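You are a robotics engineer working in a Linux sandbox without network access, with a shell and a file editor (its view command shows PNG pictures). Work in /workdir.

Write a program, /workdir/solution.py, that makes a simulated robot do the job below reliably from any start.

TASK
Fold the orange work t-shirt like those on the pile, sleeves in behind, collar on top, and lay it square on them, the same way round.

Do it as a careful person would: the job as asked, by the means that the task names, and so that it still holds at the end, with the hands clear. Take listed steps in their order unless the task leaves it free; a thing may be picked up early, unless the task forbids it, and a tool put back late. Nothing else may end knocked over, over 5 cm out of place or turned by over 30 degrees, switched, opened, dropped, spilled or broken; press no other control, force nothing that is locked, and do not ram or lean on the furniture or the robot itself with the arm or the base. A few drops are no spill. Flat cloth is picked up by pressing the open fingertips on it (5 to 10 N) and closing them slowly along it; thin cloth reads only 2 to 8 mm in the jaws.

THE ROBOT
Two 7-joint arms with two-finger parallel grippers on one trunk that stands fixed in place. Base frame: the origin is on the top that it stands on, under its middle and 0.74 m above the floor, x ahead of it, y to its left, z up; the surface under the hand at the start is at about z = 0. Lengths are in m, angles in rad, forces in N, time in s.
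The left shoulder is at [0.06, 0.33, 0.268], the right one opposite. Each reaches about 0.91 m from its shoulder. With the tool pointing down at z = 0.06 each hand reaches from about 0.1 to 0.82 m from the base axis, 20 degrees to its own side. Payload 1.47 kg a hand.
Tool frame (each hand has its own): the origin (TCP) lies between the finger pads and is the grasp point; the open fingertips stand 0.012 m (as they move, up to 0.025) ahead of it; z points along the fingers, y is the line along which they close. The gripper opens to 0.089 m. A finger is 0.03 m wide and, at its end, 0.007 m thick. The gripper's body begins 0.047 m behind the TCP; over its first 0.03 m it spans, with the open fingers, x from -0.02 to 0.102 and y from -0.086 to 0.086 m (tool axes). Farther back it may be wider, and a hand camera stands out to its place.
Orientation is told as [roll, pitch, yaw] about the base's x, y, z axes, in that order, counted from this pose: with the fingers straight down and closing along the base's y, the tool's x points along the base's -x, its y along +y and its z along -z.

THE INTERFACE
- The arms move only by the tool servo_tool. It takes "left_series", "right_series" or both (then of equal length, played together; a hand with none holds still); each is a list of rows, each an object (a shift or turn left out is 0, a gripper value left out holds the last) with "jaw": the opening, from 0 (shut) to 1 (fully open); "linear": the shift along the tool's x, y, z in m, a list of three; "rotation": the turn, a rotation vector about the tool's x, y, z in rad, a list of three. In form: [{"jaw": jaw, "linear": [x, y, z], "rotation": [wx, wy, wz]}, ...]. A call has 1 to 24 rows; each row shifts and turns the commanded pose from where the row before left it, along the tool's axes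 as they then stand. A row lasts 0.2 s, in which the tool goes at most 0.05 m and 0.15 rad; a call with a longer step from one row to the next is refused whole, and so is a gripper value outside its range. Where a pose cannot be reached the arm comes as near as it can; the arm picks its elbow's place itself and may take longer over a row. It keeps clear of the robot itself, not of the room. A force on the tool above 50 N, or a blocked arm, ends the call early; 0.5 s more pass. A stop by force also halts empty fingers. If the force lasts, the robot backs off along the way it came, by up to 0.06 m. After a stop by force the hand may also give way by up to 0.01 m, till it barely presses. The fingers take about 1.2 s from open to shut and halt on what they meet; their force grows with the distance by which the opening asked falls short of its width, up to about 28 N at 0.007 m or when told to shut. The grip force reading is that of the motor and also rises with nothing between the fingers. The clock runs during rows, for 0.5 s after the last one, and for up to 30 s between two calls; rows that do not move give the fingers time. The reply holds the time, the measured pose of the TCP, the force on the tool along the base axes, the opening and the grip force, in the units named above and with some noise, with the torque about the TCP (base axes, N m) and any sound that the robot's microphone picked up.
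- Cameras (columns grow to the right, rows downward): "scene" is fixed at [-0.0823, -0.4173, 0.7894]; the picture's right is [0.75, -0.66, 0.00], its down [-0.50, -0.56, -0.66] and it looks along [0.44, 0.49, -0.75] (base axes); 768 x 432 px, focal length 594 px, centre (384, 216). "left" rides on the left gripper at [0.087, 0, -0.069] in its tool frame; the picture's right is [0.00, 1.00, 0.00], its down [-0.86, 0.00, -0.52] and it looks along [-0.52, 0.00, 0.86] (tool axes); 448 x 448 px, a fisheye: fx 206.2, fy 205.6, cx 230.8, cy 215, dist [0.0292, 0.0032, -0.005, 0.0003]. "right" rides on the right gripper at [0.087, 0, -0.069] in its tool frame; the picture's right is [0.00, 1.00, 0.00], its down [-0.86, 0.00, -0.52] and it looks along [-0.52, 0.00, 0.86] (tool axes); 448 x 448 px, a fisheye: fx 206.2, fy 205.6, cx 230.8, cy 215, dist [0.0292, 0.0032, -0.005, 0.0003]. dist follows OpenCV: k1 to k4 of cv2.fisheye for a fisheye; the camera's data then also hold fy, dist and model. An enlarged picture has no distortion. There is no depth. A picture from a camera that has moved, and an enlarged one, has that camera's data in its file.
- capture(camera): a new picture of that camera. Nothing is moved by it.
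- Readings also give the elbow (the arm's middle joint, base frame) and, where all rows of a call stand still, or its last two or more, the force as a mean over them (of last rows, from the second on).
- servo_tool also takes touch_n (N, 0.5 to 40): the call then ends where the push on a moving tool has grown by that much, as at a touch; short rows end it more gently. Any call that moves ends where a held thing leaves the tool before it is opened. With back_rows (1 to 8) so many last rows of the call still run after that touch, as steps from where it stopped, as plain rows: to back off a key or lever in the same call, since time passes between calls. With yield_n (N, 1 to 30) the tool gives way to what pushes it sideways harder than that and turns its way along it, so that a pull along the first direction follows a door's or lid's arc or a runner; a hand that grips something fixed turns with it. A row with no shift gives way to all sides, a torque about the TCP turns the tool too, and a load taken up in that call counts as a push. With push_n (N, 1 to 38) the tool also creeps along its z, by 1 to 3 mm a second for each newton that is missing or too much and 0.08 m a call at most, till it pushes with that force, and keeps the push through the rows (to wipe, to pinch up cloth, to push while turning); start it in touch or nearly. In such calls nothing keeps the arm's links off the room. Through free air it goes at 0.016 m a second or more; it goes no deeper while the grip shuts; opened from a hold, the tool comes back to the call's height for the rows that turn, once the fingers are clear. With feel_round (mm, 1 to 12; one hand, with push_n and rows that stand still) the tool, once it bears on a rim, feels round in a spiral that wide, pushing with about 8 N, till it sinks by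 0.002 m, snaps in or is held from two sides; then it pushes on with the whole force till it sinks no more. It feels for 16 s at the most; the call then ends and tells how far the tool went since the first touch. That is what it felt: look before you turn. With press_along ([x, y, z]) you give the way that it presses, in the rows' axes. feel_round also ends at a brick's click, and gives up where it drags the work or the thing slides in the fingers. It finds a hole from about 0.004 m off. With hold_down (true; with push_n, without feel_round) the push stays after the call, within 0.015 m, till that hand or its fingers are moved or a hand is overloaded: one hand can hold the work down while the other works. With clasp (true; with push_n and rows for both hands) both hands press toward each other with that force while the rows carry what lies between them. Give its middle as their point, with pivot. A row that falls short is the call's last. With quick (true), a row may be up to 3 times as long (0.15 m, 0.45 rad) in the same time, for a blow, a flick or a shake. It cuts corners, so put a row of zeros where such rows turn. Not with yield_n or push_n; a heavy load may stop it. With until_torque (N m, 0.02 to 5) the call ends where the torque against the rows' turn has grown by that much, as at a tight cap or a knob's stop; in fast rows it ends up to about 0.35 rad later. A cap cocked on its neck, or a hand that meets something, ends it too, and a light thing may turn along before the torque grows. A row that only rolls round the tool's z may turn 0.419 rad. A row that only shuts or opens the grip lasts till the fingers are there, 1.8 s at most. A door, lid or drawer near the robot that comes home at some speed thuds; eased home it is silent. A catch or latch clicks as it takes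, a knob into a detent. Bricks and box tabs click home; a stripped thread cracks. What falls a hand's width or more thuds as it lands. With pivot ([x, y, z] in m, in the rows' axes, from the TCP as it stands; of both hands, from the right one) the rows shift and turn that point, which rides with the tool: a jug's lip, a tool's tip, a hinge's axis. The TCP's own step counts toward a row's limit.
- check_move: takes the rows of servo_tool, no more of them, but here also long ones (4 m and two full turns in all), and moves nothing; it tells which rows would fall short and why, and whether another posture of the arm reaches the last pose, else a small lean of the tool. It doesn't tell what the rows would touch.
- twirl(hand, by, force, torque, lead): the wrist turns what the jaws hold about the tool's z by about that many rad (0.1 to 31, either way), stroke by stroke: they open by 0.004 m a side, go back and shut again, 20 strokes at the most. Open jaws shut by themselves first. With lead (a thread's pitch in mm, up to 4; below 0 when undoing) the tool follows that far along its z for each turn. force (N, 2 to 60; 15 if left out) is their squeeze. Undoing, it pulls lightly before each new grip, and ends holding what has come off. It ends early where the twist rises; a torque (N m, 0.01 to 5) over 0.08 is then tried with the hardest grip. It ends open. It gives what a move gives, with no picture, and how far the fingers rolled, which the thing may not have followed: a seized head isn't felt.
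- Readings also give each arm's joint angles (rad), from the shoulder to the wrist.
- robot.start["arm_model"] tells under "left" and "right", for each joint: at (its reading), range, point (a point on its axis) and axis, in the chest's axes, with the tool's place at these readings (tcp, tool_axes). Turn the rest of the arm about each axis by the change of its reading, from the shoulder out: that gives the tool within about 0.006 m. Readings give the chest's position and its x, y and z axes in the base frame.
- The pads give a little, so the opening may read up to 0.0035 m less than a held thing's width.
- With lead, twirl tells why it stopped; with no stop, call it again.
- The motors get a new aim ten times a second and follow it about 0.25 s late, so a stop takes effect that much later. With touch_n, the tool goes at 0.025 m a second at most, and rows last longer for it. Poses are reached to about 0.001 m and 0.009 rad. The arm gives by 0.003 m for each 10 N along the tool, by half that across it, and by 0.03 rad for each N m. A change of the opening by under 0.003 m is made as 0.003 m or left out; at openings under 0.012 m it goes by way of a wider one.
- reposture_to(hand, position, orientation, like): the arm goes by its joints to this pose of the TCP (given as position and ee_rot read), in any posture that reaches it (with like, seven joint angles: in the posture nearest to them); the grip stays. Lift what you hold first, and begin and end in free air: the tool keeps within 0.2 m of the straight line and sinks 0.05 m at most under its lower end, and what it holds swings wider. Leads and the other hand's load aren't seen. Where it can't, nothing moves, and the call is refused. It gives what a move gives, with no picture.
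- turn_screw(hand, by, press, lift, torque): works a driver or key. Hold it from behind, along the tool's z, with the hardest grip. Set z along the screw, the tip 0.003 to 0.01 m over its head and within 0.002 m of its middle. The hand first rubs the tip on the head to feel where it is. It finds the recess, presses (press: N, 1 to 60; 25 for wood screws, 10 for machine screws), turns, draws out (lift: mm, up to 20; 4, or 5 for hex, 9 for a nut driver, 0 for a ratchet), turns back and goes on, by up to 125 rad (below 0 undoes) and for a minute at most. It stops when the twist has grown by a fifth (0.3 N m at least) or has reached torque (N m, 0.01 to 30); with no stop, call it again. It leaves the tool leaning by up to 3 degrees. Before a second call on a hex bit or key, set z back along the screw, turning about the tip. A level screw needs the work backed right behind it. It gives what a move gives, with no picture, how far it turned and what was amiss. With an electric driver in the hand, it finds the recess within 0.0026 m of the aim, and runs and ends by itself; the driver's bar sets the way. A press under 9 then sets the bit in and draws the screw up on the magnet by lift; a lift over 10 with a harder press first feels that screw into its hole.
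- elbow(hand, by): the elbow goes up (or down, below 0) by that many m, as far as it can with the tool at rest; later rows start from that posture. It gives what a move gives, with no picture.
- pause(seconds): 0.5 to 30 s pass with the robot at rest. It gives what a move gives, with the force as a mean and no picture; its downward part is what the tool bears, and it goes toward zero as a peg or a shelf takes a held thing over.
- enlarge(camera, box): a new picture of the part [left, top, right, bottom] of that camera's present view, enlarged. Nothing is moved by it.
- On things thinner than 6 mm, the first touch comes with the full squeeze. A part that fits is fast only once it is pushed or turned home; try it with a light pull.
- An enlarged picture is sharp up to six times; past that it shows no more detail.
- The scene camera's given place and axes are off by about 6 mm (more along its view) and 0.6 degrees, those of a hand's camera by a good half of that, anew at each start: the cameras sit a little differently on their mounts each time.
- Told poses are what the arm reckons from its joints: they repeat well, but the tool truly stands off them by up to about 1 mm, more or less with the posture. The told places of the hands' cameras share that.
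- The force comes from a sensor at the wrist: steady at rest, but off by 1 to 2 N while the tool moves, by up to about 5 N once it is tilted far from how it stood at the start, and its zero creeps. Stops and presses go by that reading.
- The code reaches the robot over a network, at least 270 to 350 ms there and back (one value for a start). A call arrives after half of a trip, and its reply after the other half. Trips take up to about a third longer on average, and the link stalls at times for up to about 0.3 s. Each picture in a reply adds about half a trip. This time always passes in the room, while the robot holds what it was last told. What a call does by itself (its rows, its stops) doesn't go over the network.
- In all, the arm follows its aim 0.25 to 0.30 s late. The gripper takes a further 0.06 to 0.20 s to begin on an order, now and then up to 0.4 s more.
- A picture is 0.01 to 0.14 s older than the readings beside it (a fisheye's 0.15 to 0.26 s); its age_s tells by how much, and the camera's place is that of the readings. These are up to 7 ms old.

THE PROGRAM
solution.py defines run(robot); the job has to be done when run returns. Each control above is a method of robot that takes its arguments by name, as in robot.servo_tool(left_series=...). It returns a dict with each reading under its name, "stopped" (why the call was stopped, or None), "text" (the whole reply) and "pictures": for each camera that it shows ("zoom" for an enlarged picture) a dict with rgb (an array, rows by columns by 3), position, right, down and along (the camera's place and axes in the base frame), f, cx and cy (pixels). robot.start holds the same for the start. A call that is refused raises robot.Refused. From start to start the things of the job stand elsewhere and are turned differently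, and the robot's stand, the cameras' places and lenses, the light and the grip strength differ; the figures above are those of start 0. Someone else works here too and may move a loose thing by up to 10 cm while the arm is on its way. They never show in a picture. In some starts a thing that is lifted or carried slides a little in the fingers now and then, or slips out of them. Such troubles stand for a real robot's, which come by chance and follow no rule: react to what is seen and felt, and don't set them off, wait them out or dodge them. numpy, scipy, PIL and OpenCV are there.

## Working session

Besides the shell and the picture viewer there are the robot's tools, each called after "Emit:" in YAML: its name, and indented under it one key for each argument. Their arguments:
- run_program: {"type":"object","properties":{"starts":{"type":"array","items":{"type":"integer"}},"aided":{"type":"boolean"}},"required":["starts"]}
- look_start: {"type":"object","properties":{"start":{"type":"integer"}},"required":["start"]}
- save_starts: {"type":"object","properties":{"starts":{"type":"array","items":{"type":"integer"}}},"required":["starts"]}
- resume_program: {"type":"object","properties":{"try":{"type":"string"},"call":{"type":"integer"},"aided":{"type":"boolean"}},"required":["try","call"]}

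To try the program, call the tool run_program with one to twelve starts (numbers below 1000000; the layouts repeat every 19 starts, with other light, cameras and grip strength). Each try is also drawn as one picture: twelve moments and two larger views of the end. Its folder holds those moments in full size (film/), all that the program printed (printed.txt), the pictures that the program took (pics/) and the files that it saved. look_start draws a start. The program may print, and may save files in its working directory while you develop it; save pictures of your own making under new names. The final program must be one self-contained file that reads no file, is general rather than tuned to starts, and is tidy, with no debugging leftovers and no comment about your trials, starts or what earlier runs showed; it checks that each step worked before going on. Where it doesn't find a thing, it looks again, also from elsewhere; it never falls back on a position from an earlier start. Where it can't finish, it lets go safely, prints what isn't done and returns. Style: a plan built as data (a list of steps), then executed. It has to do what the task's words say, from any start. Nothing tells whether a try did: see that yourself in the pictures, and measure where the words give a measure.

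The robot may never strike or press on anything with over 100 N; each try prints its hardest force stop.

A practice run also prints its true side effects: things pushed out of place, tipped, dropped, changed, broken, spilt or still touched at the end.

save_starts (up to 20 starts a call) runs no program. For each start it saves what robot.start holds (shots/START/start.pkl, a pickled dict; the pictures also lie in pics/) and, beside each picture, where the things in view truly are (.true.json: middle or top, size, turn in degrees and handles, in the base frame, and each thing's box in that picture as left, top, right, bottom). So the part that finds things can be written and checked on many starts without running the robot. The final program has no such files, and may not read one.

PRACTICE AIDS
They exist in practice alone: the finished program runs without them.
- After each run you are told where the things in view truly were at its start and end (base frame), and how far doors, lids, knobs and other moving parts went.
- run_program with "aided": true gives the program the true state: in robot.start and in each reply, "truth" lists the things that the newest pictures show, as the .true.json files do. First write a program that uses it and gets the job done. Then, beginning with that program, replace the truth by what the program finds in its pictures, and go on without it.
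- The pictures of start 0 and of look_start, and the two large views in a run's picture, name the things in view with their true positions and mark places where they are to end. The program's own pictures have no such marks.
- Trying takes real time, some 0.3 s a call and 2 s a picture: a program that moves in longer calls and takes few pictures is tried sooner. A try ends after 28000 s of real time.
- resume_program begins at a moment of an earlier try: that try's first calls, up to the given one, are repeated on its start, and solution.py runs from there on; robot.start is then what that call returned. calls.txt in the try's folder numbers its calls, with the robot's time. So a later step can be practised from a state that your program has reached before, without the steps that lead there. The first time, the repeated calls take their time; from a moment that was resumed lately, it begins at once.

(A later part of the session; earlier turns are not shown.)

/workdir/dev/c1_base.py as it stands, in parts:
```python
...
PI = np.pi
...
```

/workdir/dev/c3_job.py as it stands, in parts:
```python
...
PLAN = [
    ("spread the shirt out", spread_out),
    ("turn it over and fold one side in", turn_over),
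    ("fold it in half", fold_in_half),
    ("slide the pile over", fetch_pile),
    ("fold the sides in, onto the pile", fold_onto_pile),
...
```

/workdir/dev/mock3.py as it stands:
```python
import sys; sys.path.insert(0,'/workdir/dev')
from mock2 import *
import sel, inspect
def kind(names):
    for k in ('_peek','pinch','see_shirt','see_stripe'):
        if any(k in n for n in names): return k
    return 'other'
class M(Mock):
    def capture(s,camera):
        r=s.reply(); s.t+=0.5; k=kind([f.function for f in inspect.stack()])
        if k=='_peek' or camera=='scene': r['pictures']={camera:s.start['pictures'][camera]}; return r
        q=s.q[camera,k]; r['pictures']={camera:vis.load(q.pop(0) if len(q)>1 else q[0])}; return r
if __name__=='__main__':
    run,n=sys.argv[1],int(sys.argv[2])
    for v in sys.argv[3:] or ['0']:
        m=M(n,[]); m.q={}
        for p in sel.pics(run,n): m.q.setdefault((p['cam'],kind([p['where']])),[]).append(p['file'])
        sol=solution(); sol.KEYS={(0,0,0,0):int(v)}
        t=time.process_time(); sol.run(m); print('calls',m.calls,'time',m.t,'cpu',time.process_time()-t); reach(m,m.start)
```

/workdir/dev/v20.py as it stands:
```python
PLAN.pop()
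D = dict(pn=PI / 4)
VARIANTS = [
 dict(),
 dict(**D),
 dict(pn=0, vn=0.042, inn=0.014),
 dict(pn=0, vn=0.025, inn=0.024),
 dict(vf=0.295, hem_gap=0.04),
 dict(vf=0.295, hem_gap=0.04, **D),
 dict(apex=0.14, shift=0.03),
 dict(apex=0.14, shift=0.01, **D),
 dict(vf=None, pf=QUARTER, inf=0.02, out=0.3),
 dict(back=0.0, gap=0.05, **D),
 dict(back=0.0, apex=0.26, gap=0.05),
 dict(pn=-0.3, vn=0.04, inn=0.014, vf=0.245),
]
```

```bash
cd /workdir && ls && ls dev tmp | head -120 && cat dev/build.sh && wc -l dev/c1_base.py dev/c3_job.py dev/dbg.py dev/v20.py
```

```text
dev
pics
runs
shots
solution.py
start0
tmp
dev:
build.sh
c1_base.py
c2_job.py
c3_job.py
dbg.py
dry1.py
e1.py
e2.py
e3.py
e4.py
e5.py
e6.py
e7.py
e7a.py
e8.py
half.py
heap.py
keys.py
kin.py
last.py
lib0.py
lib1.py
lib2.py
lib3.py
lib4.py
mock.py
mock2.py
mock3.py
mock4.py
mont.py
nth.py
pinches.py
pp.py
sel.py
stack.py
tab.py
tops.py
tpl.py
v15.py
v16.py
v17.py
v19.py
v20.py
view.py
vis.py

tmp:
a.jpg
a.py
c1_016.py
c1_017.py
c2_016.py
c2_017.py
g0.jpg
g1.jpg
g2.jpg
g3.jpg
log.txt
o.jpg
o1.jpg
o2.jpg
o3.jpg
solution_017.py
t1.py
t2.py
t3.py
t4.py
w0.png
w4.png
#!/bin/bash
# build.sh variants.py starts...
cd /workdir; v=$1; shift
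(cat dev/c1_base.py dev/c3_job.py dev/dbg.py; python3 dev/keys.py "$@" | head -1; cat dev/$v) > solution.py
  341 dev/c1_base.py
  350 dev/c3_job.py
   55 dev/dbg.py
   16 dev/v20.py
  762 total
```

```bash
cd /workdir && cat dev/c1_base.py
```

```text
"""Fold the orange work t-shirt and lay it square on the pile.

The shirt is spread out face up, folded in half with the hem behind, and then
lowered onto the pile so that both of its sides fold in behind it. That last fold
takes two hands and the left one cannot reach the pile, so the pile is slid over
for it and slid back afterwards.

On a shirt, u runs toward the collar and v to the left of that. Metres and radians.
"""
from dataclasses import dataclass, replace

import cv2
import numpy as np
from scipy import ndimage
from scipy.spatial.transform import Rotation

PI = np.pi
QUARTER = PI / 2


class Trouble(Exception):
    """A step did not work."""


# ---------------------------------------------------------------- plane geometry

def heading(angle):
    return np.array([np.cos(angle), np.sin(angle)])


def angle_of(vector):
    return float(np.arctan2(vector[1], vector[0]))


def left_of(vector):
    return np.array([-vector[1], vector[0]])


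def cross(a, b):
    return a[..., 0] * b[..., 1] - a[..., 1] * b[..., 0]


def distance(a, b):
    return np.linalg.norm(np.subtract(a, b), axis=-1)


def at(xy, z):
    return np.array([xy[0], xy[1], z], float)


def wrap(angle, near, period=2 * PI):
    """The equivalent angle that lies closest to near."""
    return near + (angle - near + period / 2) % period - period / 2


class Frame:
    """A place and a direction on the table, with the outline of what lies there."""

    def __init__(self, origin, angle, outline=None):
        self.origin, self.angle, self.outline = np.array(origin, float), angle, outline
        self.u = heading(angle)
        self.v = left_of(self.u)

    def world(self, u, v):
        return self.origin + u * self.u + v * self.v

    def local(self, points):
        return (np.asarray(points) - self.origin) @ np.stack([self.u, self.v], 1)

    def span(self, axis, offset):
        """Where a line along u (axis 0) or v (axis 1) enters and leaves the outline."""
        points = self.local(self.outline)
        hits = points[np.abs(points[:, 1 - axis] - offset) < 0.004, axis]
        if not len(hits):
            raise Trouble("the shirt's outline is not as it should be")
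        return hits.min(), hits.max()


# ---------------------------------------------------------------- seeing

CELL = 0.002
GRID = np.stack(np.meshgrid(np.arange(0.76, -0.14, -CELL), np.arange(0.8, -1.1, -CELL), indexing="ij"), -1)


def colours(picture, points, height):
    """What a hand camera's picture shows at these table places; black where it doesn't."""
    rays = np.dstack([points, np.full(points.shape[:2], height)]) - picture["position"]
    x, y, z = (rays @ np.asarray(picture[axis]) for axis in ("right", "down", "along"))
    radius = np.hypot(x, y) + 1e-12
    theta = np.arctan2(radius, z)
    bent = theta * (1 + sum(k * theta ** (2 * n + 2) for n, k in enumerate(picture["dist"])))
    column = np.where(theta < 1.1, picture["cx"] + picture["f"] * bent * x / radius, -10)
    row = picture["cy"] + picture["fy"] * bent * y / radius
    return cv2.remap(picture["rgb"], column.astype("f4"), row.astype("f4"), cv2.INTER_CUBIC)


def orange(picture, height, points=GRID):
    """Which of these table places show orange cloth."""
    def warmth(rgb):
        return (rgb[..., 0] - rgb[..., 2]) / (rgb.sum(2) + 15)

    whole = picture["rgb"].astype("f4")
    plain = (whole.sum(2) > 200) & (warmth(whole) < 0.2)
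    cast = np.median(warmth(whole)[plain]) if plain.any() else 0.0
    rgb = cv2.GaussianBlur(colours(picture, points, height).astype("f4"), (0, 0), 0.8)
    return (warmth(rgb) > cast + 0.17) & (rgb[..., 0] > 1.25 * rgb[..., 1])


def morph(mask, operation, size):
    kernel = cv2.getStructuringElement(cv2.MORPH_ELLIPSE, (size, size))
    return cv2.morphologyEx(mask.astype("u1"), operation, kernel) > 0


def regions(mask, least_area):
    labels, count = ndimage.label(mask)
    areas = np.bincount(labels.ravel()) * CELL ** 2
    return [labels == n for n in range(1, count + 1) if areas[n] > least_area]


def patches(mask):
    return regions(ndimage.binary_fill_holes(morph(mask, cv2.MORPH_OPEN, 3)), 0.02)


def outline_of(patch):
    """The patch's edge, anticlockwise, as points one cell apart."""
    contours, _ = cv2.findContours(patch.astype("u1"), cv2.RETR_EXTERNAL, cv2.CHAIN_APPROX_NONE)
    columns, rows = max(contours, key=len)[:, 0].T
    points = ndimage.gaussian_filter1d(GRID[rows, columns], 1.0, axis=0, mode="wrap")
    if cross(points, np.roll(points, -1, 0)).sum() < 0:
        points = points[::-1]
    points = np.vstack([points, points[:1]])
    run = np.r_[0, np.cumsum(distance(points[1:], points[:-1]))]
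    return np.stack([np.interp(np.arange(0, run[-1], CELL), run, points[:, k]) for k in (0, 1)], 1)


def edge_at(outline, index, further=0.0):
    """The point that far along the outline from index, and the way into the cloth there."""
    stretch = outline[(index + round(further / CELL) + np.arange(-8, 9)) % len(outline)]
    return stretch.mean(0), left_of(heading(angle_of(stretch[-1] - stretch[0])))


def corners_of(outline, reach):
    """The outline's sharp outer corners as indices, and its turn over this reach at every point."""
    reach = round(reach / CELL)
    before, after = outline - np.roll(outline, reach, 0), np.roll(outline, -reach, 0) - outline
    turn = np.arctan2(cross(before, after), (before * after).sum(1))
    sharpest = turn == ndimage.maximum_filter1d(turn, 2 * reach + 1, mode="wrap")
    return np.flatnonzero(sharpest & (turn > 1.0)), turn


def find_edge(picture, length):
    """An edge of this length between two square corners of the nearest cloth: (outline, index of its end)."""
    cloths = patches(orange(picture, 0.003))
    if not cloths:
        return None
    outline = outline_of(min(cloths, key=lambda patch: distance(GRID[patch], picture["position"][:2]).min()))
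    corners, turn = corners_of(outline, 0.04)
    corners = corners[turn[corners] > 1.1]
    for start, end in zip(corners, np.roll(corners, -1)):
        if abs((end - start) % len(outline) * CELL - length) < 0.02 + 0.05 * length and abs(turn[end] - QUARTER) < 0.3:
            return outline, end
    return None


def stripes(mask):
    """The shirts' pale chest stripes, each as (region, frame across it)."""
    gaps = morph(morph(mask, cv2.MORPH_CLOSE, 27) & ~mask, cv2.MORPH_OPEN, 7)
    found = []
    for region in regions(gaps, 0.003):
        points = GRID[region]
        spread, axes = np.linalg.eigh(np.cov(points.T))
        width, length = np.sqrt(12 * spread)
        if 0.16 < length < 0.27 and 0.022 < width < 0.06:
            found.append((region, Frame(points.mean(0), angle_of(axes[:, 0]))))
    return found


def find_front(picture, height, near, within=0.2):
    """The shirt front whose stripe is nearest to a place, as a frame on that stripe."""
    mask = orange(picture, height)
    for region, stripe in sorted(stripes(mask), key=lambda s: distance(s[1].origin, near)):
        if distance(stripe.origin, near) > within:
            break
        for patch in patches(mask | morph(region, cv2.MORPH_DILATE, 5)):
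            if patch[region].any():
                outline = outline_of(patch)
                ways = [Frame(stripe.origin, wrap(stripe.angle + turn, 0), outline) for turn in (0, PI)]
                return min(ways, key=lambda front: abs(front.span(0, 0)[1] - COLLAR))
    return None


def find_folded(picture, near):
    """The cloth at a place, as a frame on the middle of its edge toward the robot, with v into the cloth."""
    cloths = [patch for patch in patches(orange(picture, 0.008)) if distance(GRID[patch].mean(0), near) < 0.2]
    if not cloths:
        return None
    outline = outline_of(max(cloths, key=np.sum))
    middle, _, degrees = cv2.minAreaRect(outline.astype("f4"))
    rough = Frame(middle, wrap(np.radians(degrees), -QUARTER, QUARTER), outline)
    along = 0.75 * rough.local(outline)[:, 0].max() * np.linspace(-1, 1, 13)
    slant, edge = np.polyfit(along, [rough.span(1, u)[0] for u in along], 1)
    return Frame(rough.world(0, edge), rough.angle + slant, outline)


def share_of_cloth(picture, frame, us, vs, height=0.003):
    """How much of a rectangle in this frame shows orange cloth."""
    u, v = np.meshgrid(np.arange(*us, CELL / 2), np.arange(*vs, CELL / 2))
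    return orange(picture, height, frame.world(u[..., None], v[..., None])).mean()


# ---------------------------------------------------------------- moving

HANDS = ("left", "right")
SHOULDERS = {"left": np.array([0.06, 0.33, 0.268]), "right": np.array([0.06, -0.33, 0.268])}
TOOL_DOWN = np.diag([-1.0, 1.0, -1.0])
WIDE = 0.0887
PLUMB = (0.0, 0.0)


@dataclass
class Pose:
    """Yaw counts on past a full turn, as the wrist does. The fingers are swung toward lean."""
    point: tuple
    yaw: float
    opening: float = None
    lean: tuple = None

    def rotation(self):
        swing = Rotation.from_rotvec([self.lean[1], -self.lean[0], 0.0])
        return (swing * Rotation.from_euler("z", self.yaw)).as_matrix() @ TOOL_DOWN

    def moved(self, shift, **changes):
        return replace(self, point=np.add(self.point, shift), **changes)


def needed_lean(hand, point):
    """The least lean with which the arm is neither stretched nor folded up at this point."""
    x, y, z = np.subtract(point, SHOULDERS[hand])
    radius = np.hypot(x, y)
    lean = np.arange(-0.6, 1.6, 0.01)
    wrist_out = radius - 0.27 * np.sin(lean) - 0.076 * np.cos(lean)
    wrist_up = z + 0.27 * np.cos(lean) - 0.076 * np.sin(lean)
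    strain = np.maximum(np.hypot(wrist_out, wrist_up) - 0.615, 0) + np.maximum(0.16 - wrist_out, 0) * (wrist_up < 0.35)
    return lean[np.argmin(strain + 0.006 * np.abs(lean))] * np.array([x, y]) / radius


def touch_height(pose):
    """How high the tool stands when its lowest fingertip meets the table."""
    link = (pose.opening / 2 - 0.009) / 0.055
    finger = 0.025 - 0.055 * (1 - np.sqrt(1 - link ** 2))
    return float(np.abs(pose.rotation()[2]) @ (0.012, pose.opening / 2, finger))


class Arms:
    """Moves the hands through poses in the base frame."""

    def __init__(self, robot):
        self.robot, self.reading = robot, robot.start
        self.pose = {hand: self.measured(hand) for hand in HANDS}
        self.holding = set()

    def measured(self, hand):
        point = np.array(self.reading[hand + "_position"])
        tool = Rotation.from_euler("xyz", self.reading[hand + "_ee_rot"])
        fingers = tool.apply([0, 0, -1])
        lean = np.arccos(np.clip(-fingers[2], -1, 1)) * heading(angle_of(fingers))
        yaw = angle_of((Rotation.from_rotvec([-lean[1], lean[0], 0]) * tool).apply([1, 0, 0]))
        wrist = self.reading[hand + "_joint angles"][6] * (1 if hand == "left" else -1)
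        return Pose(point, wrap(yaw, angle_of(point - SHOULDERS[hand]) + PI + wrist), None, lean)

    def look(self, hand):
        return self.robot.capture(camera=hand)["pictures"][hand]

    def push(self, hand):
        return self.reading[hand + "_force"][2]

    def width(self, hand):
        return self.reading[hand + "_width"]

    def grips_cloth(self, hand):
        return 0.001 < self.width(hand) < 0.02

    def move(self, ways, step=0.045, **options):
        """Both hands pass their n-th poses together; a hand with fewer stays at its last."""
        stations = [{hand: way[min(n, len(way) - 1)] for hand, way in ways.items()} for n in range(max(map(len, ways.values())))]
        while stations:
            rows = self.rows_through(stations, step)
            count = -(-len(rows) // -(-len(rows) // 24))
            self.play({hand: [row[hand] for row in rows[:count]] for hand in ways}, options)
            for hand, pose in rows[count - 1].items():
                if distance(self.reading[hand + "_position"], pose.point) > 0.03:
                    raise Trouble(f"the {hand} hand did not get there")
            stations = rows[count:]

    def rows_through(self, stations, step):
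        here, rows = self.pose, []
        for station in stations:
            there = {hand: pose if pose.lean is not None else replace(pose, lean=needed_lean(hand, pose.point))
                     for hand, pose in station.items()}
            count = max(self.rows_needed(here[hand], there[hand], step) for hand in there)
            rows += [{hand: self.between(here[hand], there[hand], k / count) for hand in there} for k in range(1, count + 1)]
            here = there
        return rows

    @staticmethod
    def between(a, b, share):
        def mix(first, second):
            return np.add(first, share * np.subtract(second, first))
        return Pose(mix(a.point, b.point), mix(a.yaw, b.yaw), b.opening, mix(a.lean, b.lean))

    @classmethod
    def rows_needed(cls, a, b, step):
        turns = Rotation.from_matrix([cls.between(a, b, k / 8).rotation() for k in range(9)])
        fastest = 8 * (turns[:-1].inv() * turns[1:]).magnitude().max()
        return max(1, int(np.ceil(max(distance(a.point, b.point) / step, fastest / 0.145) - 0.02)))

    def play(self, poses, options):
        series = {}
        for hand, way in poses.items():
            series[hand + "_series"] = rows = []
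            for a, b in zip([self.pose[hand]] + way, way):
                axes = a.rotation().T
                rows.append({"linear": (axes @ np.subtract(b.point, a.point)).tolist(),
                             "rotation": Rotation.from_matrix(axes @ b.rotation()).as_rotvec().tolist()})
                if b.opening is not None:
                    rows[-1]["jaw"] = min(b.opening / WIDE, 1.0)
        self.reading = self.robot.servo_tool(**series, **options)
        for hand, way in poses.items():
            fell_short = self.reading["stopped"] or f"{hand} hand out of reach" in self.reading["text"]
            self.pose[hand] = self.measured(hand) if fell_short else way[-1]
        if self.reading["stopped"]:
            raise Trouble(self.reading["stopped"])
        for hand in self.holding:
            if not self.grips_cloth(hand):
                raise Trouble(f"the {hand} hand lost the shirt")

    def let_go(self, hands, then=None):
        """Open, lift clear of the cloth, and go on through the poses in then."""
        self.holding -= set(hands)
        ways = {hand: [self.pose[hand].moved((0, 0, rise), opening=0.04) for rise in (0, 0.03, 0.1)] for hand in hands}
        self.move({hand: way + (then or {}).get(hand, []) for hand, way in ways.items()})
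```

```bash
cd /workdir && cat dev/c3_job.py
```

```text
# ---------------------------------------------------------------- the shirt and the pile

COLLAR = 0.245              # from the stripe to the top of the collar
SHIRT_LENGTH = 0.651        # both halves of the folded shirt together
HEM_WIDTH, CUFF_WIDTH = 0.49, 0.15
PILE_HALF = (0.186, 0.143)
PILE_TOP = 0.039
PILE_STRIPE = -0.08         # from the pile's middle to its stripe
HEM_Y = 0.30                # where the hem lies when the shirt is folded in half
DOCK = Frame((0.392, -0.16), 0.08)      # where both hands reach the pile
FARTHEST = 0.65             # no part of a hand goes farther toward the wall
CAMERA_OUT = 0.155          # how far a pushing hand's camera stands out behind it

T = dict(cuff=0.18, side=0.138, flap=0.088, hem_inset=0.022, hem_gap=0.05, taut=0.004, hem_y=0.42, near=0.245, pn=QUARTER, pf=0.35, vn=0.02, vf=0.265, inf=0.014, inn=0.02, out=0.1, stretch=0.002, length=0.36, more=0.0, apex=0.2, back=0.02, gap=0.06, outside=0.008, shift=0.02, vend=0.122)


@dataclass
class Grip:
    """A pinch at inset from a point on the cloth's edge. With all its plies caught, the opening reads least or more."""
    edge: np.ndarray
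    inward: np.ndarray
    yaw: float
    inset: float = 0.016
    gap: float = 0.04
    seen: bool = True
    least: float = 0.0015
    again: float = 0.005

    def spot(self):
        return self.edge + self.inset * self.inward

    def pose(self, hand, height):
        across = heading(self.yaw)
        return Pose(at(self.spot(), height), self.yaw, self.gap, (needed_lean(hand, at(self.spot(), 0.02)) @ across) * across)


class Job:
    """What the steps share."""

    def __init__(self, robot):
        self.arms = Arms(robot)
        self.shirt = None
        self.home = self.pile = None
        self.stripe_on_pile = Frame((PILE_STRIPE, 0), 0.0)
        self.stack_top = PILE_TOP - 0.003

    def search(self, hand, views, find, what):
        """Look from one view after another until find sees it."""
        for view in views:
            if view is not None:
                self.arms.move({hand: [view]})
            found = find(self.arms.look(hand))
            if found is not None:
                return found
        raise Trouble(f"{what} was not found")

    def see_shirt(self, near, height):
        views = [None] + [Pose((x, near[1] + dy, z), PI, WIDE) for x, dy, z in ((0.46, 0, 0.48), (0.42, -0.1, 0.48), (0.42, 0.1, 0.48))]
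        self.shirt = self.search("left", views, lambda picture: find_front(picture, height, near), "the shirt's front")
        return self.shirt

    def see_back(self, near):
        views = [None] + [Pose((x, near[1] + dy, 0.48), PI, WIDE) for x, dy in ((0.46, 0), (0.42, -0.1), (0.42, 0.1))]
        self.shirt = self.search("left", views, lambda picture: find_folded(picture, near), "the shirt")
        return self.shirt

    def see_stripe(self, near):
        """The front on top of the pile, seen from above a place near the pile's middle."""
        views = [Pose((min(near[0] + 0.08, 0.45) + dx, near[1] + dy, z), PI, WIDE)
                 for dx, dy, z in ((0, 0, 0.44), (-0.04, 0.1, 0.48), (-0.04, -0.1, 0.44))]
        return self.search("right", views, lambda picture: find_front(picture, self.stack_top, near, 0.28), "the pile")

    def see_pile(self, near):
        front, stripe = self.see_stripe(near), self.stripe_on_pile
        turned = Frame(front.origin, front.angle - stripe.angle)
        self.pile = Frame(turned.world(*-stripe.origin), turned.angle, front.outline)
        return self.pile

    def pinch(self, grips, by_way_of=None):
        """Hover, check the edges from close by, press, shut along the cloth and lift."""
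        arms, hands = self.arms, list(grips)
        arms.move({hand: (by_way_of or {}).get(hand, []) + [grips[hand].pose(hand, z) for z in (0.14, 0.09)] for hand in hands})
        for hand, grip in grips.items():
            if grip.seen:
                across_edge = Frame(grip.edge, angle_of(grip.inward))
                share = share_of_cloth(arms.look(hand), across_edge, (-0.025, 0.025), (-0.008, 0.008))
                if not 0.1 < share < 0.9:
                    raise Trouble("the shirt's edge is no longer where it was")
                grip.edge = grip.edge + (0.5 - share) * 0.05 * grip.inward
        for attempt in range(3):
            self.press_and_shut(grips)
            grips = {hand: grip for hand, grip in grips.items() if not grip.least < arms.width(hand) < 0.02}
            if not grips:
                break
            if attempt == 2 and not all(map(arms.grips_cloth, grips)):
                raise Trouble(f"the {min(grips)} hand caught no cloth")
            if attempt < 2:
                grips = {hand: replace(grip, gap=min(grip.gap + 0.01, 0.07), inset=grip.inset + grip.again) for hand, grip in grips.items()}
                arms.move({hand: [arms.pose[hand].moved((0, 0, -0.02)), arms.pose[hand].moved((0, 0, -0.02), opening=grip.gap), grip.pose(hand, 0.07)]
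                           for hand, grip in grips.items()})
        arms.holding |= set(hands)

    def press_and_shut(self, grips):
        arms = self.arms
        free = {hand: arms.push(hand) for hand in grips}
        down = {hand: grip.pose(hand, touch_height(grip.pose(hand, 0))) for hand, grip in grips.items()}
        arms.move({hand: [pose.moved((0, 0, z)) for z in (0.035, 0.018, 0.009, 0.004, 0)] for hand, pose in down.items()})
        ways = {}
        for hand, grip in grips.items():
            ease = np.clip(0.0003 * (arms.push(hand) - free[hand] - 9), -0.001, 0.005)
            ways[hand] = [down[hand].moved((0, 0, ease), opening=grip.gap * share) for share in (1, 0.75, 0.5, 0, 0)]
            ways[hand] += [ways[hand][-1].moved((0, 0, z)) for z in (0.002, 0.012, 0.03)]
        arms.move(ways)

    def carrier(self, stretch=0.0):
        """A function that gives both hands' poses for a place of their middle and a turn from now."""
        held = dict(self.arms.pose)
        middle = np.mean([held[hand].point[:2] for hand in HANDS], 0)

        def poses(*stations):
            ways = {}
            for hand, pose in held.items():
                arm = pose.point[:2] - middle
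                length = np.linalg.norm(arm) + stretch
                ways[hand] = [Pose(at(np.add(xy, length * heading(angle_of(arm) + turn)), z), pose.yaw + turn) for xy, z, turn in stations]
            return ways
        return middle, poses

    def shove(self, side, goal):
        """Steer the pile to goal with the open fingers against its side; side is the push's direction on it."""
        pile, arms = self.pile, self.arms
        way, turn = goal.origin - pile.origin, goal.angle - pile.angle
        length = np.linalg.norm(way)
        share = np.linspace(0, 1, int(np.ceil(length / 0.02)) + 1)
        swerve = np.clip(wrap(angle_of(way) - side - pile.angle - turn / 2, 0), -0.5 * length, 0.5 * length)
        yaws = pile.angle + side + turn * share + 6 * share * (1 - share) * swerve
        ahead = heading(yaws).T
        track = np.vstack([(0, 0), np.cumsum((ahead[1:] + ahead[:-1]) / 2 * length * share[1], 0)])
        track = pile.origin + track + share[:, None] * (way - track[-1])
        behind = PILE_HALF[round(side / QUARTER) % 2] + 0.016
        aside = np.clip(-0.016 * turn / length, -0.035, 0.035)
        if (track[0] - (behind + CAMERA_OUT) * ahead[0])[0] > FARTHEST:
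            yaws -= PI

        def pose(n, clear=0.0, z=0.0165):
            return Pose(at(track[n] - (behind + clear) * ahead[n] + aside * left_of(ahead[n]), z), yaws[n], WIDE, 0.16 * ahead[n])

        approach = Pose(at(np.clip(pose(0).point[:2], (0.3, -1), (0.45, 1)), 0.27), (arms.pose["right"].yaw + 2 * yaws[0]) / 3, WIDE)
        arms.move({"right": [approach, pose(0, 0.018, 0.14), pose(0, 0.018, 0.07)]})
        arms.move({"right": [pose(0, 0.018, 0.022)]}, touch_n=8)
        arms.move({"right": [pose(0, 0.016), pose(0, 0.006)] + [pose(n) for n in range(len(track))] + [pose(-1), pose(-1, 0.012), pose(-1, 0.025)]})
        leave = Pose(at(np.clip(pose(-1).point[:2], (0.3, -1), (0.45, 1)), 0.27), (2 * yaws[-1] + PI) / 3, WIDE)
        arms.move({"right": [pose(-1, 0.025, 0.14), leave]})
        self.see_pile(goal.origin)


# ---------------------------------------------------------------- the steps

def spread_out(job):
    """Take the shirt by one shoulder and by the hem below it, let it hang, and draw it out flat."""
    arms = job.arms
    views = [Pose((0.40, 0.0, 0.42), 3.0, WIDE), Pose((0.44, -0.1, 0.46), PI), Pose((0.42, 0.12, 0.46), 2.6)]
    arms.move({"left": views[:1], "right": [Pose((0.38, -0.52, 0.36), PI, WIDE)]})
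    outline, cuff = job.search("left", [None] + views[1:], lambda picture: find_edge(picture, CUFF_WIDTH), "the sleeve")
    edge, inward = edge_at(outline, cuff, T["cuff"])
    yaw = wrap(angle_of(inward), PI + 0.3, PI)
    views = [Pose((0.30, 0.17, 0.36), 2.6), Pose((0.30, 0.08, 0.42), 2.6), Pose((0.34, 0.2, 0.44), 2.3)]
    arms.move({"left": views[:1]})
    job.pinch({"right": Grip(edge, inward, yaw, inset=0.018)})
    arms.move({"right": [Pose((0.50, -0.19, 0.16), yaw - 0.4), Pose((0.55, -0.16, 0.34), 2.3)]}, step=0.04)

    outline, corner = job.search("left", [None] + views[1:], lambda picture: find_edge(picture, HEM_WIDTH), "the hem")
    flap = next((d for d in np.arange(0.10, 0.2, 0.01) if edge_at(outline, corner, -d)[0][1] > -0.17), 0.2)
    edge, inward = edge_at(outline, corner, -flap)
    job.pinch({"left": Grip(edge, inward, wrap(angle_of(inward), 2.7, PI))})

    dv = T["cuff"] - 0.18
    hem_y, shoulder_y = 0.42, -0.166 - 0.4 * dv
    height, higher = 0.68 - flap, flap - 0.036 - 0.92 * dv

    def both(x, z, lean=None):
        return {"left": [Pose((x, hem_y, z), QUARTER, lean=lean)], "right": [Pose((x, shoulder_y, z + higher), QUARTER, lean=lean)]}

    lifted, ahead, far = both(0.36, height + 0.01), both(0.50, height - 0.07), both(0.595, height - 0.16, (0.45, 0.0))
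    arms.move({"left": [Pose((0.30, 0.17, 0.22), 2.0), Pose((0.34, hem_y - 0.07, 0.42), QUARTER)] + lifted["left"],
               "right": [Pose((0.45, -0.18, 0.38), 1.9), Pose((0.36, shoulder_y, 0.5), QUARTER)] + lifted["right"]})
    arms.move({"left": ahead["left"] + far["left"] + [Pose((0.141 + flap, hem_y, 0.032), QUARTER)],
               "right": ahead["right"] + far["right"] + [Pose((0.167 + 0.92 * dv, shoulder_y, 0.032), QUARTER)]}, step=0.035)
    arms.let_go(HANDS, {"left": [Pose((0.45, 0.25, 0.30), 2.3), Pose((0.44, 0.04, 0.44), PI)],
                        "right": [Pose((0.22, -0.24, 0.16), QUARTER)]})
    job.see_shirt((0.38, 0.02), 0.005)


def collar_tips(shirt, middle):
    """Where in the outline the collar's right and left tip are."""
    points = shirt.local(shirt.outline)
    return [np.argmax(np.where(np.abs(points[:, 1] - middle - v) < 0.06, points[:, 0], -1)) for v in (-0.075, 0.075)]


def turn_over(job):
    """Hang the shirt from its far fold line and draw it out face down, with that side folded onto its back."""
    arms, shirt = job.arms, job.shirt
    hem = shirt.span(0, 0.15)[0]
    side = np.clip(shirt.span(1, hem + 0.04)[1] - T["flap"], 0.13, 0.18)
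    neck = shirt.local(shirt.outline[collar_tips(shirt, 0)])[:, 1].mean()
    shoulder = shirt.span(0, neck + T["side"])[1]
    yaw = wrap(shirt.angle + PI, QUARTER)
    job.pinch({"left": Grip(shirt.world(hem, side), shirt.u, yaw, T["hem_inset"], T["hem_gap"], least=0.0031),
               "right": Grip(shirt.world(shoulder, neck + T["side"]), -shirt.u, yaw, least=0.0026)},
              {"left": [Pose((0.46, 0.3, 0.3), 2.2)], "right": [Pose((0.36, -0.22, 0.2), QUARTER)]})
    turn = QUARTER - angle_of(arms.pose["left"].point - arms.pose["right"].point)
    middle, poses = job.carrier(T["taut"])
    y = T["hem_y"] - (shoulder - hem) / 2
    arms.move(poses(((0.40, middle[1]), 0.2, turn), ((0.33, y), 0.42, turn), ((0.36, y), 0.58, turn)))
    T["peek"](job, "scene")
    far = {hand: [replace(way[0], lean=needed_lean(hand, way[0].point) + (0.4, 0))] for hand, way in poses(((0.595, y), 0.42, turn)).items()}
    ahead, down = poses(((0.50, y), 0.51, turn)), poses(((T["near"], y), 0.03, turn))
    arms.move({hand: ahead[hand] + far[hand] + down[hand] for hand in HANDS}, step=0.035)
    arms.let_go(HANDS, {"left": [Pose((0.45, 0.2, 0.30), 2.3), Pose((0.44, y - 0.03, 0.44), PI)],
                        "right": [Pose((0.32, -0.42, 0.2), 2.3)]})
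    job.see_back((0.42, y))


def fold_in_half(job):
    """Take the face-down shirt by its shoulders and bring the collar half over the hem half."""
    arms, shirt = job.arms, job.shirt
    collar = shirt.local(shirt.outline)[:, 0].max()
    yaw = wrap(shirt.angle + 3 * QUARTER, PI)
    twist = {"left": -T["pf"], "right": T["pn"]}
    far = T["vf"] or shirt.span(1, collar - 0.09)[1] - 0.02
    grips = {"left": Grip(shirt.world(shirt.span(0, far)[1], far), -shirt.u, yaw - twist["left"], T["inf"], least=0.0024, again=0.003),
             "right": Grip(shirt.world(shirt.span(0, T["vn"])[1], T["vn"]), -shirt.u, yaw - twist["right"], T["inn"], seen=False, least=0.0026, again=0.003)}
    job.pinch(grips, {"left": [Pose((0.50, 0.05, 0.26), yaw)], "right": [Pose((0.28, -0.36, 0.22), yaw - twist["right"])]})
    T["peek"](job)
    hem = np.mean([shirt.span(0, v)[0] for v in (0.08, 0.15, 0.22, 0.29)])
    drag = max(0.0, shirt.world(hem, 0.15)[1] - HEM_Y)
    middle, poses = job.carrier(T["stretch"])
    u, v = shirt.local(middle)
    start, end = u + drag, hem + drag - (2 * T["length"] - SHIRT_LENGTH) + (collar - u) - T["more"]

    def stations(*shares):
        ways = poses(*[(shirt.world(start + share * (end - start), v), z, 0) for share, z, _ in shares])
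        for hand, way in ways.items():
            way[:] = [replace(pose, yaw=pose.yaw + 2 * turned * twist[hand]) for pose, (_, _, turned) in zip(way, shares)]
        ways["left"] = [replace(pose, lean=np.maximum(needed_lean("left", pose.point), (T["out"], -1))) for pose in ways["left"]]
        return ways

    if drag > 0.01:
        arms.move(stations((0, 0.055, 0)), step=0.03)
    arms.move(stations((0.1, 0.1, 0.15), (0.4, T["apex"], 0.45), (0.6, T["apex"], 0.65), (0.93, 0.075, 1), (1, 0.04, 1), (1 - T["back"], 0.036, 1)), step=0.035)
    T["peek"](job)
    arms.let_go(HANDS, {"left": [Pose((0.50, 0.3, 0.26), PI), Pose((0.44, 0.17, 0.44), PI)],
                        "right": [Pose((0.28, 0.0, 0.22), PI), Pose((0.42, -0.25, 0.3), PI)]})
    job.see_back((0.42, 0.17))


def fetch_pile(job):
    """Slide the pile out from beside the right arm's foot, and then along to the dock."""
    job.see_pile(job.see_pile((0.26, -0.62) if job.pile is None else job.pile.origin).origin)
    job.home = job.home or job.pile
    for _ in range(4):
        pile = job.pile
        if DOCK.origin[1] - pile.origin[1] < 0.03:
            return
        if pile.origin[0] < 0.335:
            angle = np.clip(0, pile.angle - 0.2, pile.angle + 0.2)
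            way = heading((pile.angle + angle) / 2)
            job.shove(0, Frame(pile.origin + (0.365 - pile.origin[0]) / way[0] * way, angle))
        else:
            job.shove(QUARTER, DOCK)
    raise Trouble("the pile does not slide as it should")


def fold_onto_pile(job):
    """Hang the shirt from its folded side, and lower it onto the pile so that the other side turns under."""
    arms, pile = job.arms, job.pile
    shirt = job.see_back(job.shirt.world(0, 0.18))
    across = np.linspace(0.05, 0.25, 5)
    slant, corner = np.polyfit(across, [shirt.span(0, v)[1] for v in across], 1)
    spine = corner + slant * 0.14
    hem = np.clip(shirt.span(0, shirt.span(1, spine - 0.24)[1] - 0.015)[0], spine - 0.31, spine - 0.26)
    yaw, gap = wrap(shirt.angle, 3 * QUARTER, PI), T["gap"]
    grips = {"left": Grip(shirt.world(hem + 0.025, shirt.span(1, hem + 0.025)[0]), shirt.v, yaw, gap / 2 - T["outside"], gap, False, 0.0068),
             "right": Grip(shirt.world(corner - 0.02, shirt.span(1, corner - 0.03)[0]), shirt.v, yaw, 0.019, 0.05, False, 0.005)}
    job.pinch(grips, {"left": [Pose((0.36, 0.26, 0.3), 4.0)], "right": [Pose((0.3, -0.1, 0.26), 4.0)]})

    turn = wrap(pile.angle + PI - shirt.angle, -QUARTER)
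    middle, poses = job.carrier(0.002)
    arms.move(poses((middle + (0.04, 0), 0.12, 0)), step=0.03)
    T["peek"](job)
    u = spine - shirt.local(middle)[0] - (SHIRT_LENGTH - (spine - hem)) / 2

    def over(across, height, ahead=0.0):
        return pile.world(u + ahead, across), PILE_TOP + height, turn

    arms.move(poses((middle + (0.1, 0), 0.25, 0), (middle + (0.12, -0.02), 0.5, 0.2 * turn), over(0.085, 0.52)), step=0.04)
    T["peek"](job, "scene", "left", "right")
    shift = T["shift"]
    arms.move(poses(over(0.055 + shift, 0.49), over(shift - 0.055, 0.42), over(shift - 0.198, 0.31), over(shift - 0.06, 0.17)), step=0.033)
    arms.move(poses(over(0.07, 0.07), over(T["vend"], 0.028)), step=0.025)
    T["peek"](job, "left", "right")
    arms.let_go(HANDS, {"left": [Pose((0.48, 0.1, 0.3), PI), Pose((0.42, 0.3, 0.36), PI)], "right": [Pose((0.3, -0.2, 0.27), PI)]})
    job.stack_top = PILE_TOP + 0.014
    front = job.see_stripe(pile.origin)
    job.stripe_on_pile = Frame(pile.local(front.origin), front.angle - pile.angle)
    job.pile = Frame(pile.origin, pile.angle, front.outline)


def return_pile(job):
    """Slide the pile back past the right arm's foot, and then to the place where it stood."""
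    home = job.home
    for _ in range(6):
        pile = job.pile
        ahead, aside = pile.local(home.origin)
        if aside < -0.1:
            out = max(0.0, (0.29 - home.origin[0]) / home.u[0])
            job.shove(3 * QUARTER, Frame(home.world(out, 0), min(home.angle, 0.12)))
        elif ahead < -0.012:
            job.shove(PI, home)
        elif aside > 0.015:
            job.shove(QUARTER, home)
        elif ahead > 0.015:
            job.shove(0, home)
        elif np.hypot(ahead, aside) < 0.035:
            return
        else:
            job.shove(3 * QUARTER, home)
    raise Trouble("the pile does not slide as it should")


PLAN = [
    ("spread the shirt out", spread_out),
    ("turn it over and fold one side in", turn_over),
    ("fold it in half", fold_in_half),
    ("slide the pile over", fetch_pile),
    ("fold the sides in, onto the pile", fold_onto_pile),
    ("slide the pile back", return_pile),
]


def run(robot):
    job = Job(robot)
    for name, step in PLAN:
        try:
            step(job)
        except Trouble as trouble:
            print(f"Not done: {name} ({trouble})")
            return
```

```bash
cd /workdir && cat dev/v20.py dev/dbg.py; cat dev/mock4.py
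```

```text
PLAN.pop()
D = dict(pn=PI / 4)
VARIANTS = [
 dict(),
 dict(**D),
 dict(pn=0, vn=0.042, inn=0.014),
 dict(pn=0, vn=0.025, inn=0.024),
 dict(vf=0.295, hem_gap=0.04),
 dict(vf=0.295, hem_gap=0.04, **D),
 dict(apex=0.14, shift=0.03),
 dict(apex=0.14, shift=0.01, **D),
 dict(vf=None, pf=QUARTER, inf=0.02, out=0.3),
 dict(back=0.0, gap=0.05, **D),
 dict(back=0.0, apex=0.26, gap=0.05),
 dict(pn=-0.3, vn=0.04, inn=0.014, vf=0.245),
]


# ================= practice wrapper (not part of the final program)
import time, inspect
LOG = open("log.txt", "w")
def log(*a): print(*a, file=LOG); LOG.flush()
def r3(a): return np.round(np.asarray(a, float), 3).tolist()
class Spy:
    def __init__(s, robot): s.robot, s.start, s.Refused, s.t = robot, robot.start, robot.Refused, time.time(); s.n = {}
    def where(s):
        fs = [f for f in inspect.stack()[2:] if f.function not in ("play", "move", "look", "run", "_run", "<lambda>", "search")]
        return "/".join("%s:%d" % (f.function, f.lineno) for f in fs[:2] if "solution" in f.filename or True)
    def servo_tool(s, **k):
        r = s.robot.servo_tool(**k)
        log("==", s.where(), "t=%.1f real %.0f" % (r["time"], time.time() - s.t), ("STOPPED " + r["stopped"]) if r["stopped"] else "")
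        for h in HANDS:
            if h + "_series" in k: log("   ", h[0], r[h + "_position"], "F", r[h + "_force"], "M", r[h + "_wrist_torque"], "w", r[h + "_width"], r[h + "_grip_force"], "q", np.round(r[h + "_joint angles"], 2).tolist())
        for l in r["text"].split("\n"):
            if "short" in l or "sound" in l: log("NOTE", l)
        return r
    def capture(s, camera):
        r = s.robot.capture(camera=camera); s.n[camera] = s.n.get(camera, -1) + 1
        T_ = r.get("truth", [])
        log("PIC", camera, s.n[camera], s.where(), "|", [(t["centre"], t["yaw"] + 90) for t in T_ if "folded" in t["name"]], "|", [(t["own_corners"], t["neck"], t["top_z"]) for t in T_ if "own_corners" in t])
        return r
    def __getattr__(s, n): return getattr(s.robot, n)
def _wrap(name):
    f = getattr(Job, name)
    def g(self, *a, **k):
        r = f(self, *a, **k); L = r.local(r.outline)
        log("SEEN", name, r3(r.origin), "%.1f deg" % np.degrees(r.angle), "box", r3(L.min(0)), r3(L.max(0))); return r
    setattr(Job, name, g)
_wrap("see_shirt"); _wrap("see_pile"); _wrap("see_back")
_pinch = Job.pinch
def _p(self, grips, *a, **k):
    e = {h: g.edge.copy() for h, g in grips.items()}
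    try: return _pinch(self, grips, *a, **k)
    finally: log("PINCH", {h: (r3(g.spot()), "fix %.3f" % ((g.edge - e[h]) @ g.inward), self.shirt and r3(self.shirt.local(g.spot()))) for h, g in grips.items()})
Job.pinch = _p
def _peek(job, *cams):
    for c in cams or ("left", "right"): job.arms.robot.capture(camera=c)
T["peek"] = _peek
_run = run
def run(robot):
    k = np.array(list(robot.start["left_position"][:2]) + list(robot.start["right_position"][:2]))
    v = KEYS[min(KEYS, key=lambda q: np.abs(k - q).sum())]
    T.update(VARIANTS[v % len(VARIANTS)]); print("variant", v, VARIANTS[v % len(VARIANTS)])
    _run(Spy(robot))
def side_views(job):
    p = job.pile
    job.arms.move({"right": [Pose((0.38, -0.4, 0.25), PI, WIDE), Pose(at(p.world(-0.03, -0.26), 0.11), PI, WIDE, (0, 0.5))],
                   "left": [Pose((0.38, 0.2, 0.25), PI, WIDE), Pose(at(p.world(-0.03, 0.26), 0.11), PI, WIDE, (0, -0.5))]})
    _peek(job)
    job.arms.move({"right": [Pose((0.38, -0.4, 0.25), PI, WIDE), Pose((0.38, -0.2, 0.32), PI, WIDE)], "left": [Pose((0.42, 0.3, 0.36), PI)]})
PLAN.insert([n for n, s in enumerate(PLAN) if s[1] is fold_onto_pile][0] + 1, ("side views", side_views))
# geometry-only mock: stage 1 from a recorded run, later views synthetic
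import sys; sys.path.insert(0,'/workdir/dev')
from mock3 import *
def poly(sol,origin,angle,pts):
    f=sol.Frame(origin,angle); P=np.array([f.world(*p) for p in pts+pts[:1]])
    run=np.r_[0,np.cumsum(np.linalg.norm(np.diff(P,axis=0),axis=1))]; t=np.arange(0,run[-1],0.002)
    f.outline=np.stack([np.interp(t,run,P[:,k]) for k in (0,1)],1); return f
def reach2(m):
    arms={h:kin.Arm(h,m.start) for h in ('left','right')}; q={h:np.array(m.start[h+'_joint angles']) for h in arms}; bad={}
    offs=[(0.125,0,-0.07),(0,0.086,-0.06),(0,-0.086,-0.06),(0.102,0.03,-0.05),(0.102,-0.03,-0.05),(0,0,0),(0,0,-0.15),(0,0,-0.27)]
    for c,P in m.trace:
        pts={h:np.array([p+R@np.array(o) for o in offs]) for h,(p,R) in P.items()}
        gap=np.linalg.norm(pts['left'][:,None]-pts['right'][None],axis=2).min()
        for h,(p,R) in P.items():
            q[h],e=arms[h].ik(p,R,q[h]); far=pts[h][:,0].max()
            if e>0.003 or far>0.648 or abs(q[h][6])>2.95 or gap<0.1: bad.setdefault((c,m.names[c],h),[]).append((p.round(2).tolist(),round(e,3),round(far,3),round(q[h][6],1),round(gap,2)))
    for k,v in bad.items(): print('  REACH',k,len(v),str(max(v,key=lambda t:t[1]+t[2]+abs(t[3])/100-t[4]/10)).replace('np.float64',''))
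class M4(M):
    def servo_tool(s,**k):
        s.names[s.calls]='/'.join(f.function for f in inspect.stack() if 'solution' in f.filename and f.function not in('servo_tool','play','move','run','_p','g'))
        return super().servo_tool(**k)
    def capture(s,camera):
        if (camera,kind([f.function for f in inspect.stack()])) in s.q and not any(f.function=='see_back' for f in inspect.stack()): return super().capture(camera)
        r=s.reply(); r['pictures']={camera:s.start['pictures'][camera]}; return r
if __name__=='__main__':
    run,n='017',5
    for v in sys.argv[1:] or ['0']:
        m=M4(n,[]); m.q={}; m.names={}
        for p in sel.pics(run,n): m.q.setdefault((p['cam'],kind([p['where']])),[]).append(p['file'])
        sol=solution(); sol.KEYS={(0,0,0,0):int(v)}; sol.share_of_cloth=lambda *a,**k:0.5
        sol.find_folded=lambda pic,near:poly(sol,(0.245,0.18),-np.pi/2,[(0.18,0),(0.18,0.37),(-0.11,0.37),(-0.11,0.28),(-0.16,0.27),(-0.18,0.215),(-0.18,0.065),(-0.15,0)]) if near[1]>0.15 else poly(sol,(sol.T['near'],sol.T['hem_y']-0.31),-np.pi/2,[(-0.31,0),(0.335,0),(0.36,0.065),(0.34,0.14),(0.36,0.215),(0.3,0.36),(0.15,0.38),(-0.31,0.38)])
        ff=sol.find_front
        def front(pic,h,near,within=0.2):
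            if h==0.012: return poly(sol,(0.385,0.125),np.pi/2,[(-0.117,0.14),(-0.117,-0.24),(0.19,-0.24),(0.245,-0.07),(0.225,0),(0.245,0.07),(0.22,0.14)])
            return ff(pic,h,near,within)
        sol.find_front=front
        sol.Arms.width=lambda s,h:0.009
        sol.run(m); print('calls',m.calls,'time',m.t); reach2(m)
```

```bash
cd /workdir && cat > dev/v20.py <<'EOF'
PLAN.pop()
D = dict(pn=PI / 4)
VARIANTS = [
 dict(),
 dict(**D),
 dict(pn=0, vn=0.042, inn=0.014, vf=0.275),
 dict(pn=0, vn=0.025, inn=0.024),
 dict(vf=0.295, hem_gap=0.04),
 dict(vf=0.295, hem_gap=0.04, **D),
 dict(apex=0.14, shift=0.03),
 dict(apex=0.14, shift=0.01, **D),
 dict(pf=0.0, vn=0.03, inn=0.024, **D),
 dict(back=0.0, gap=0.05, **D),
 dict(back=0.0, apex=0.26, gap=0.05),
 dict(pn=0.4, vn=0.035, inn=0.018),
]
EOF
dev/build.sh v20.py 4 5 8 10 11 13 7 18 2 9 3 17 && timeout 550 python3 dev/mock4.py 2 3 8 11 2>&1 | cut -c1-220
```

```text
variant 2 {'pn': 0, 'vn': 0.042, 'inn': 0.014, 'vf': 0.275}
calls 51 time 170.64999999999998
  REACH (25, 'let_go/fold_in_half', 'left') 3 ([0.52, 0.33, 0.15], (0.0), (0.632), (-0.3), (0.08))
  REACH (25, 'let_go/fold_in_half', 'right') 3 ([0.28, 0.28, 0.15], (0.0), (0.409), (1.4), (0.08))
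variant 3 {'pn': 0, 'vn': 0.025, 'inn': 0.024}
calls 51 time 170.64999999999998
  REACH (25, 'let_go/fold_in_half', 'left') 3 ([0.51, 0.31, 0.18], (0.0), (0.625), (-0.2), (0.09))
  REACH (25, 'let_go/fold_in_half', 'right') 3 ([0.27, 0.2, 0.17], (0.0), (0.398), (1.3), (0.09))
variant 8 {'pf': 0.0, 'vn': 0.03, 'inn': 0.024, 'pn': 0.7853981633974483}
calls 51 time 170.45
variant 11 {'pn': 0.4, 'vn': 0.035, 'inn': 0.018}
calls 51 time 170.45
  REACH (25, 'let_go/fold_in_half', 'left') 3 ([0.51, 0.32, 0.18], (0.0), (0.625), (-0.2), (0.09))
  REACH (25, 'let_go/fold_in_half', 'right') 3 ([0.28, 0.16, 0.18], (0.0), (0.402), (1.1), (0.1))
```

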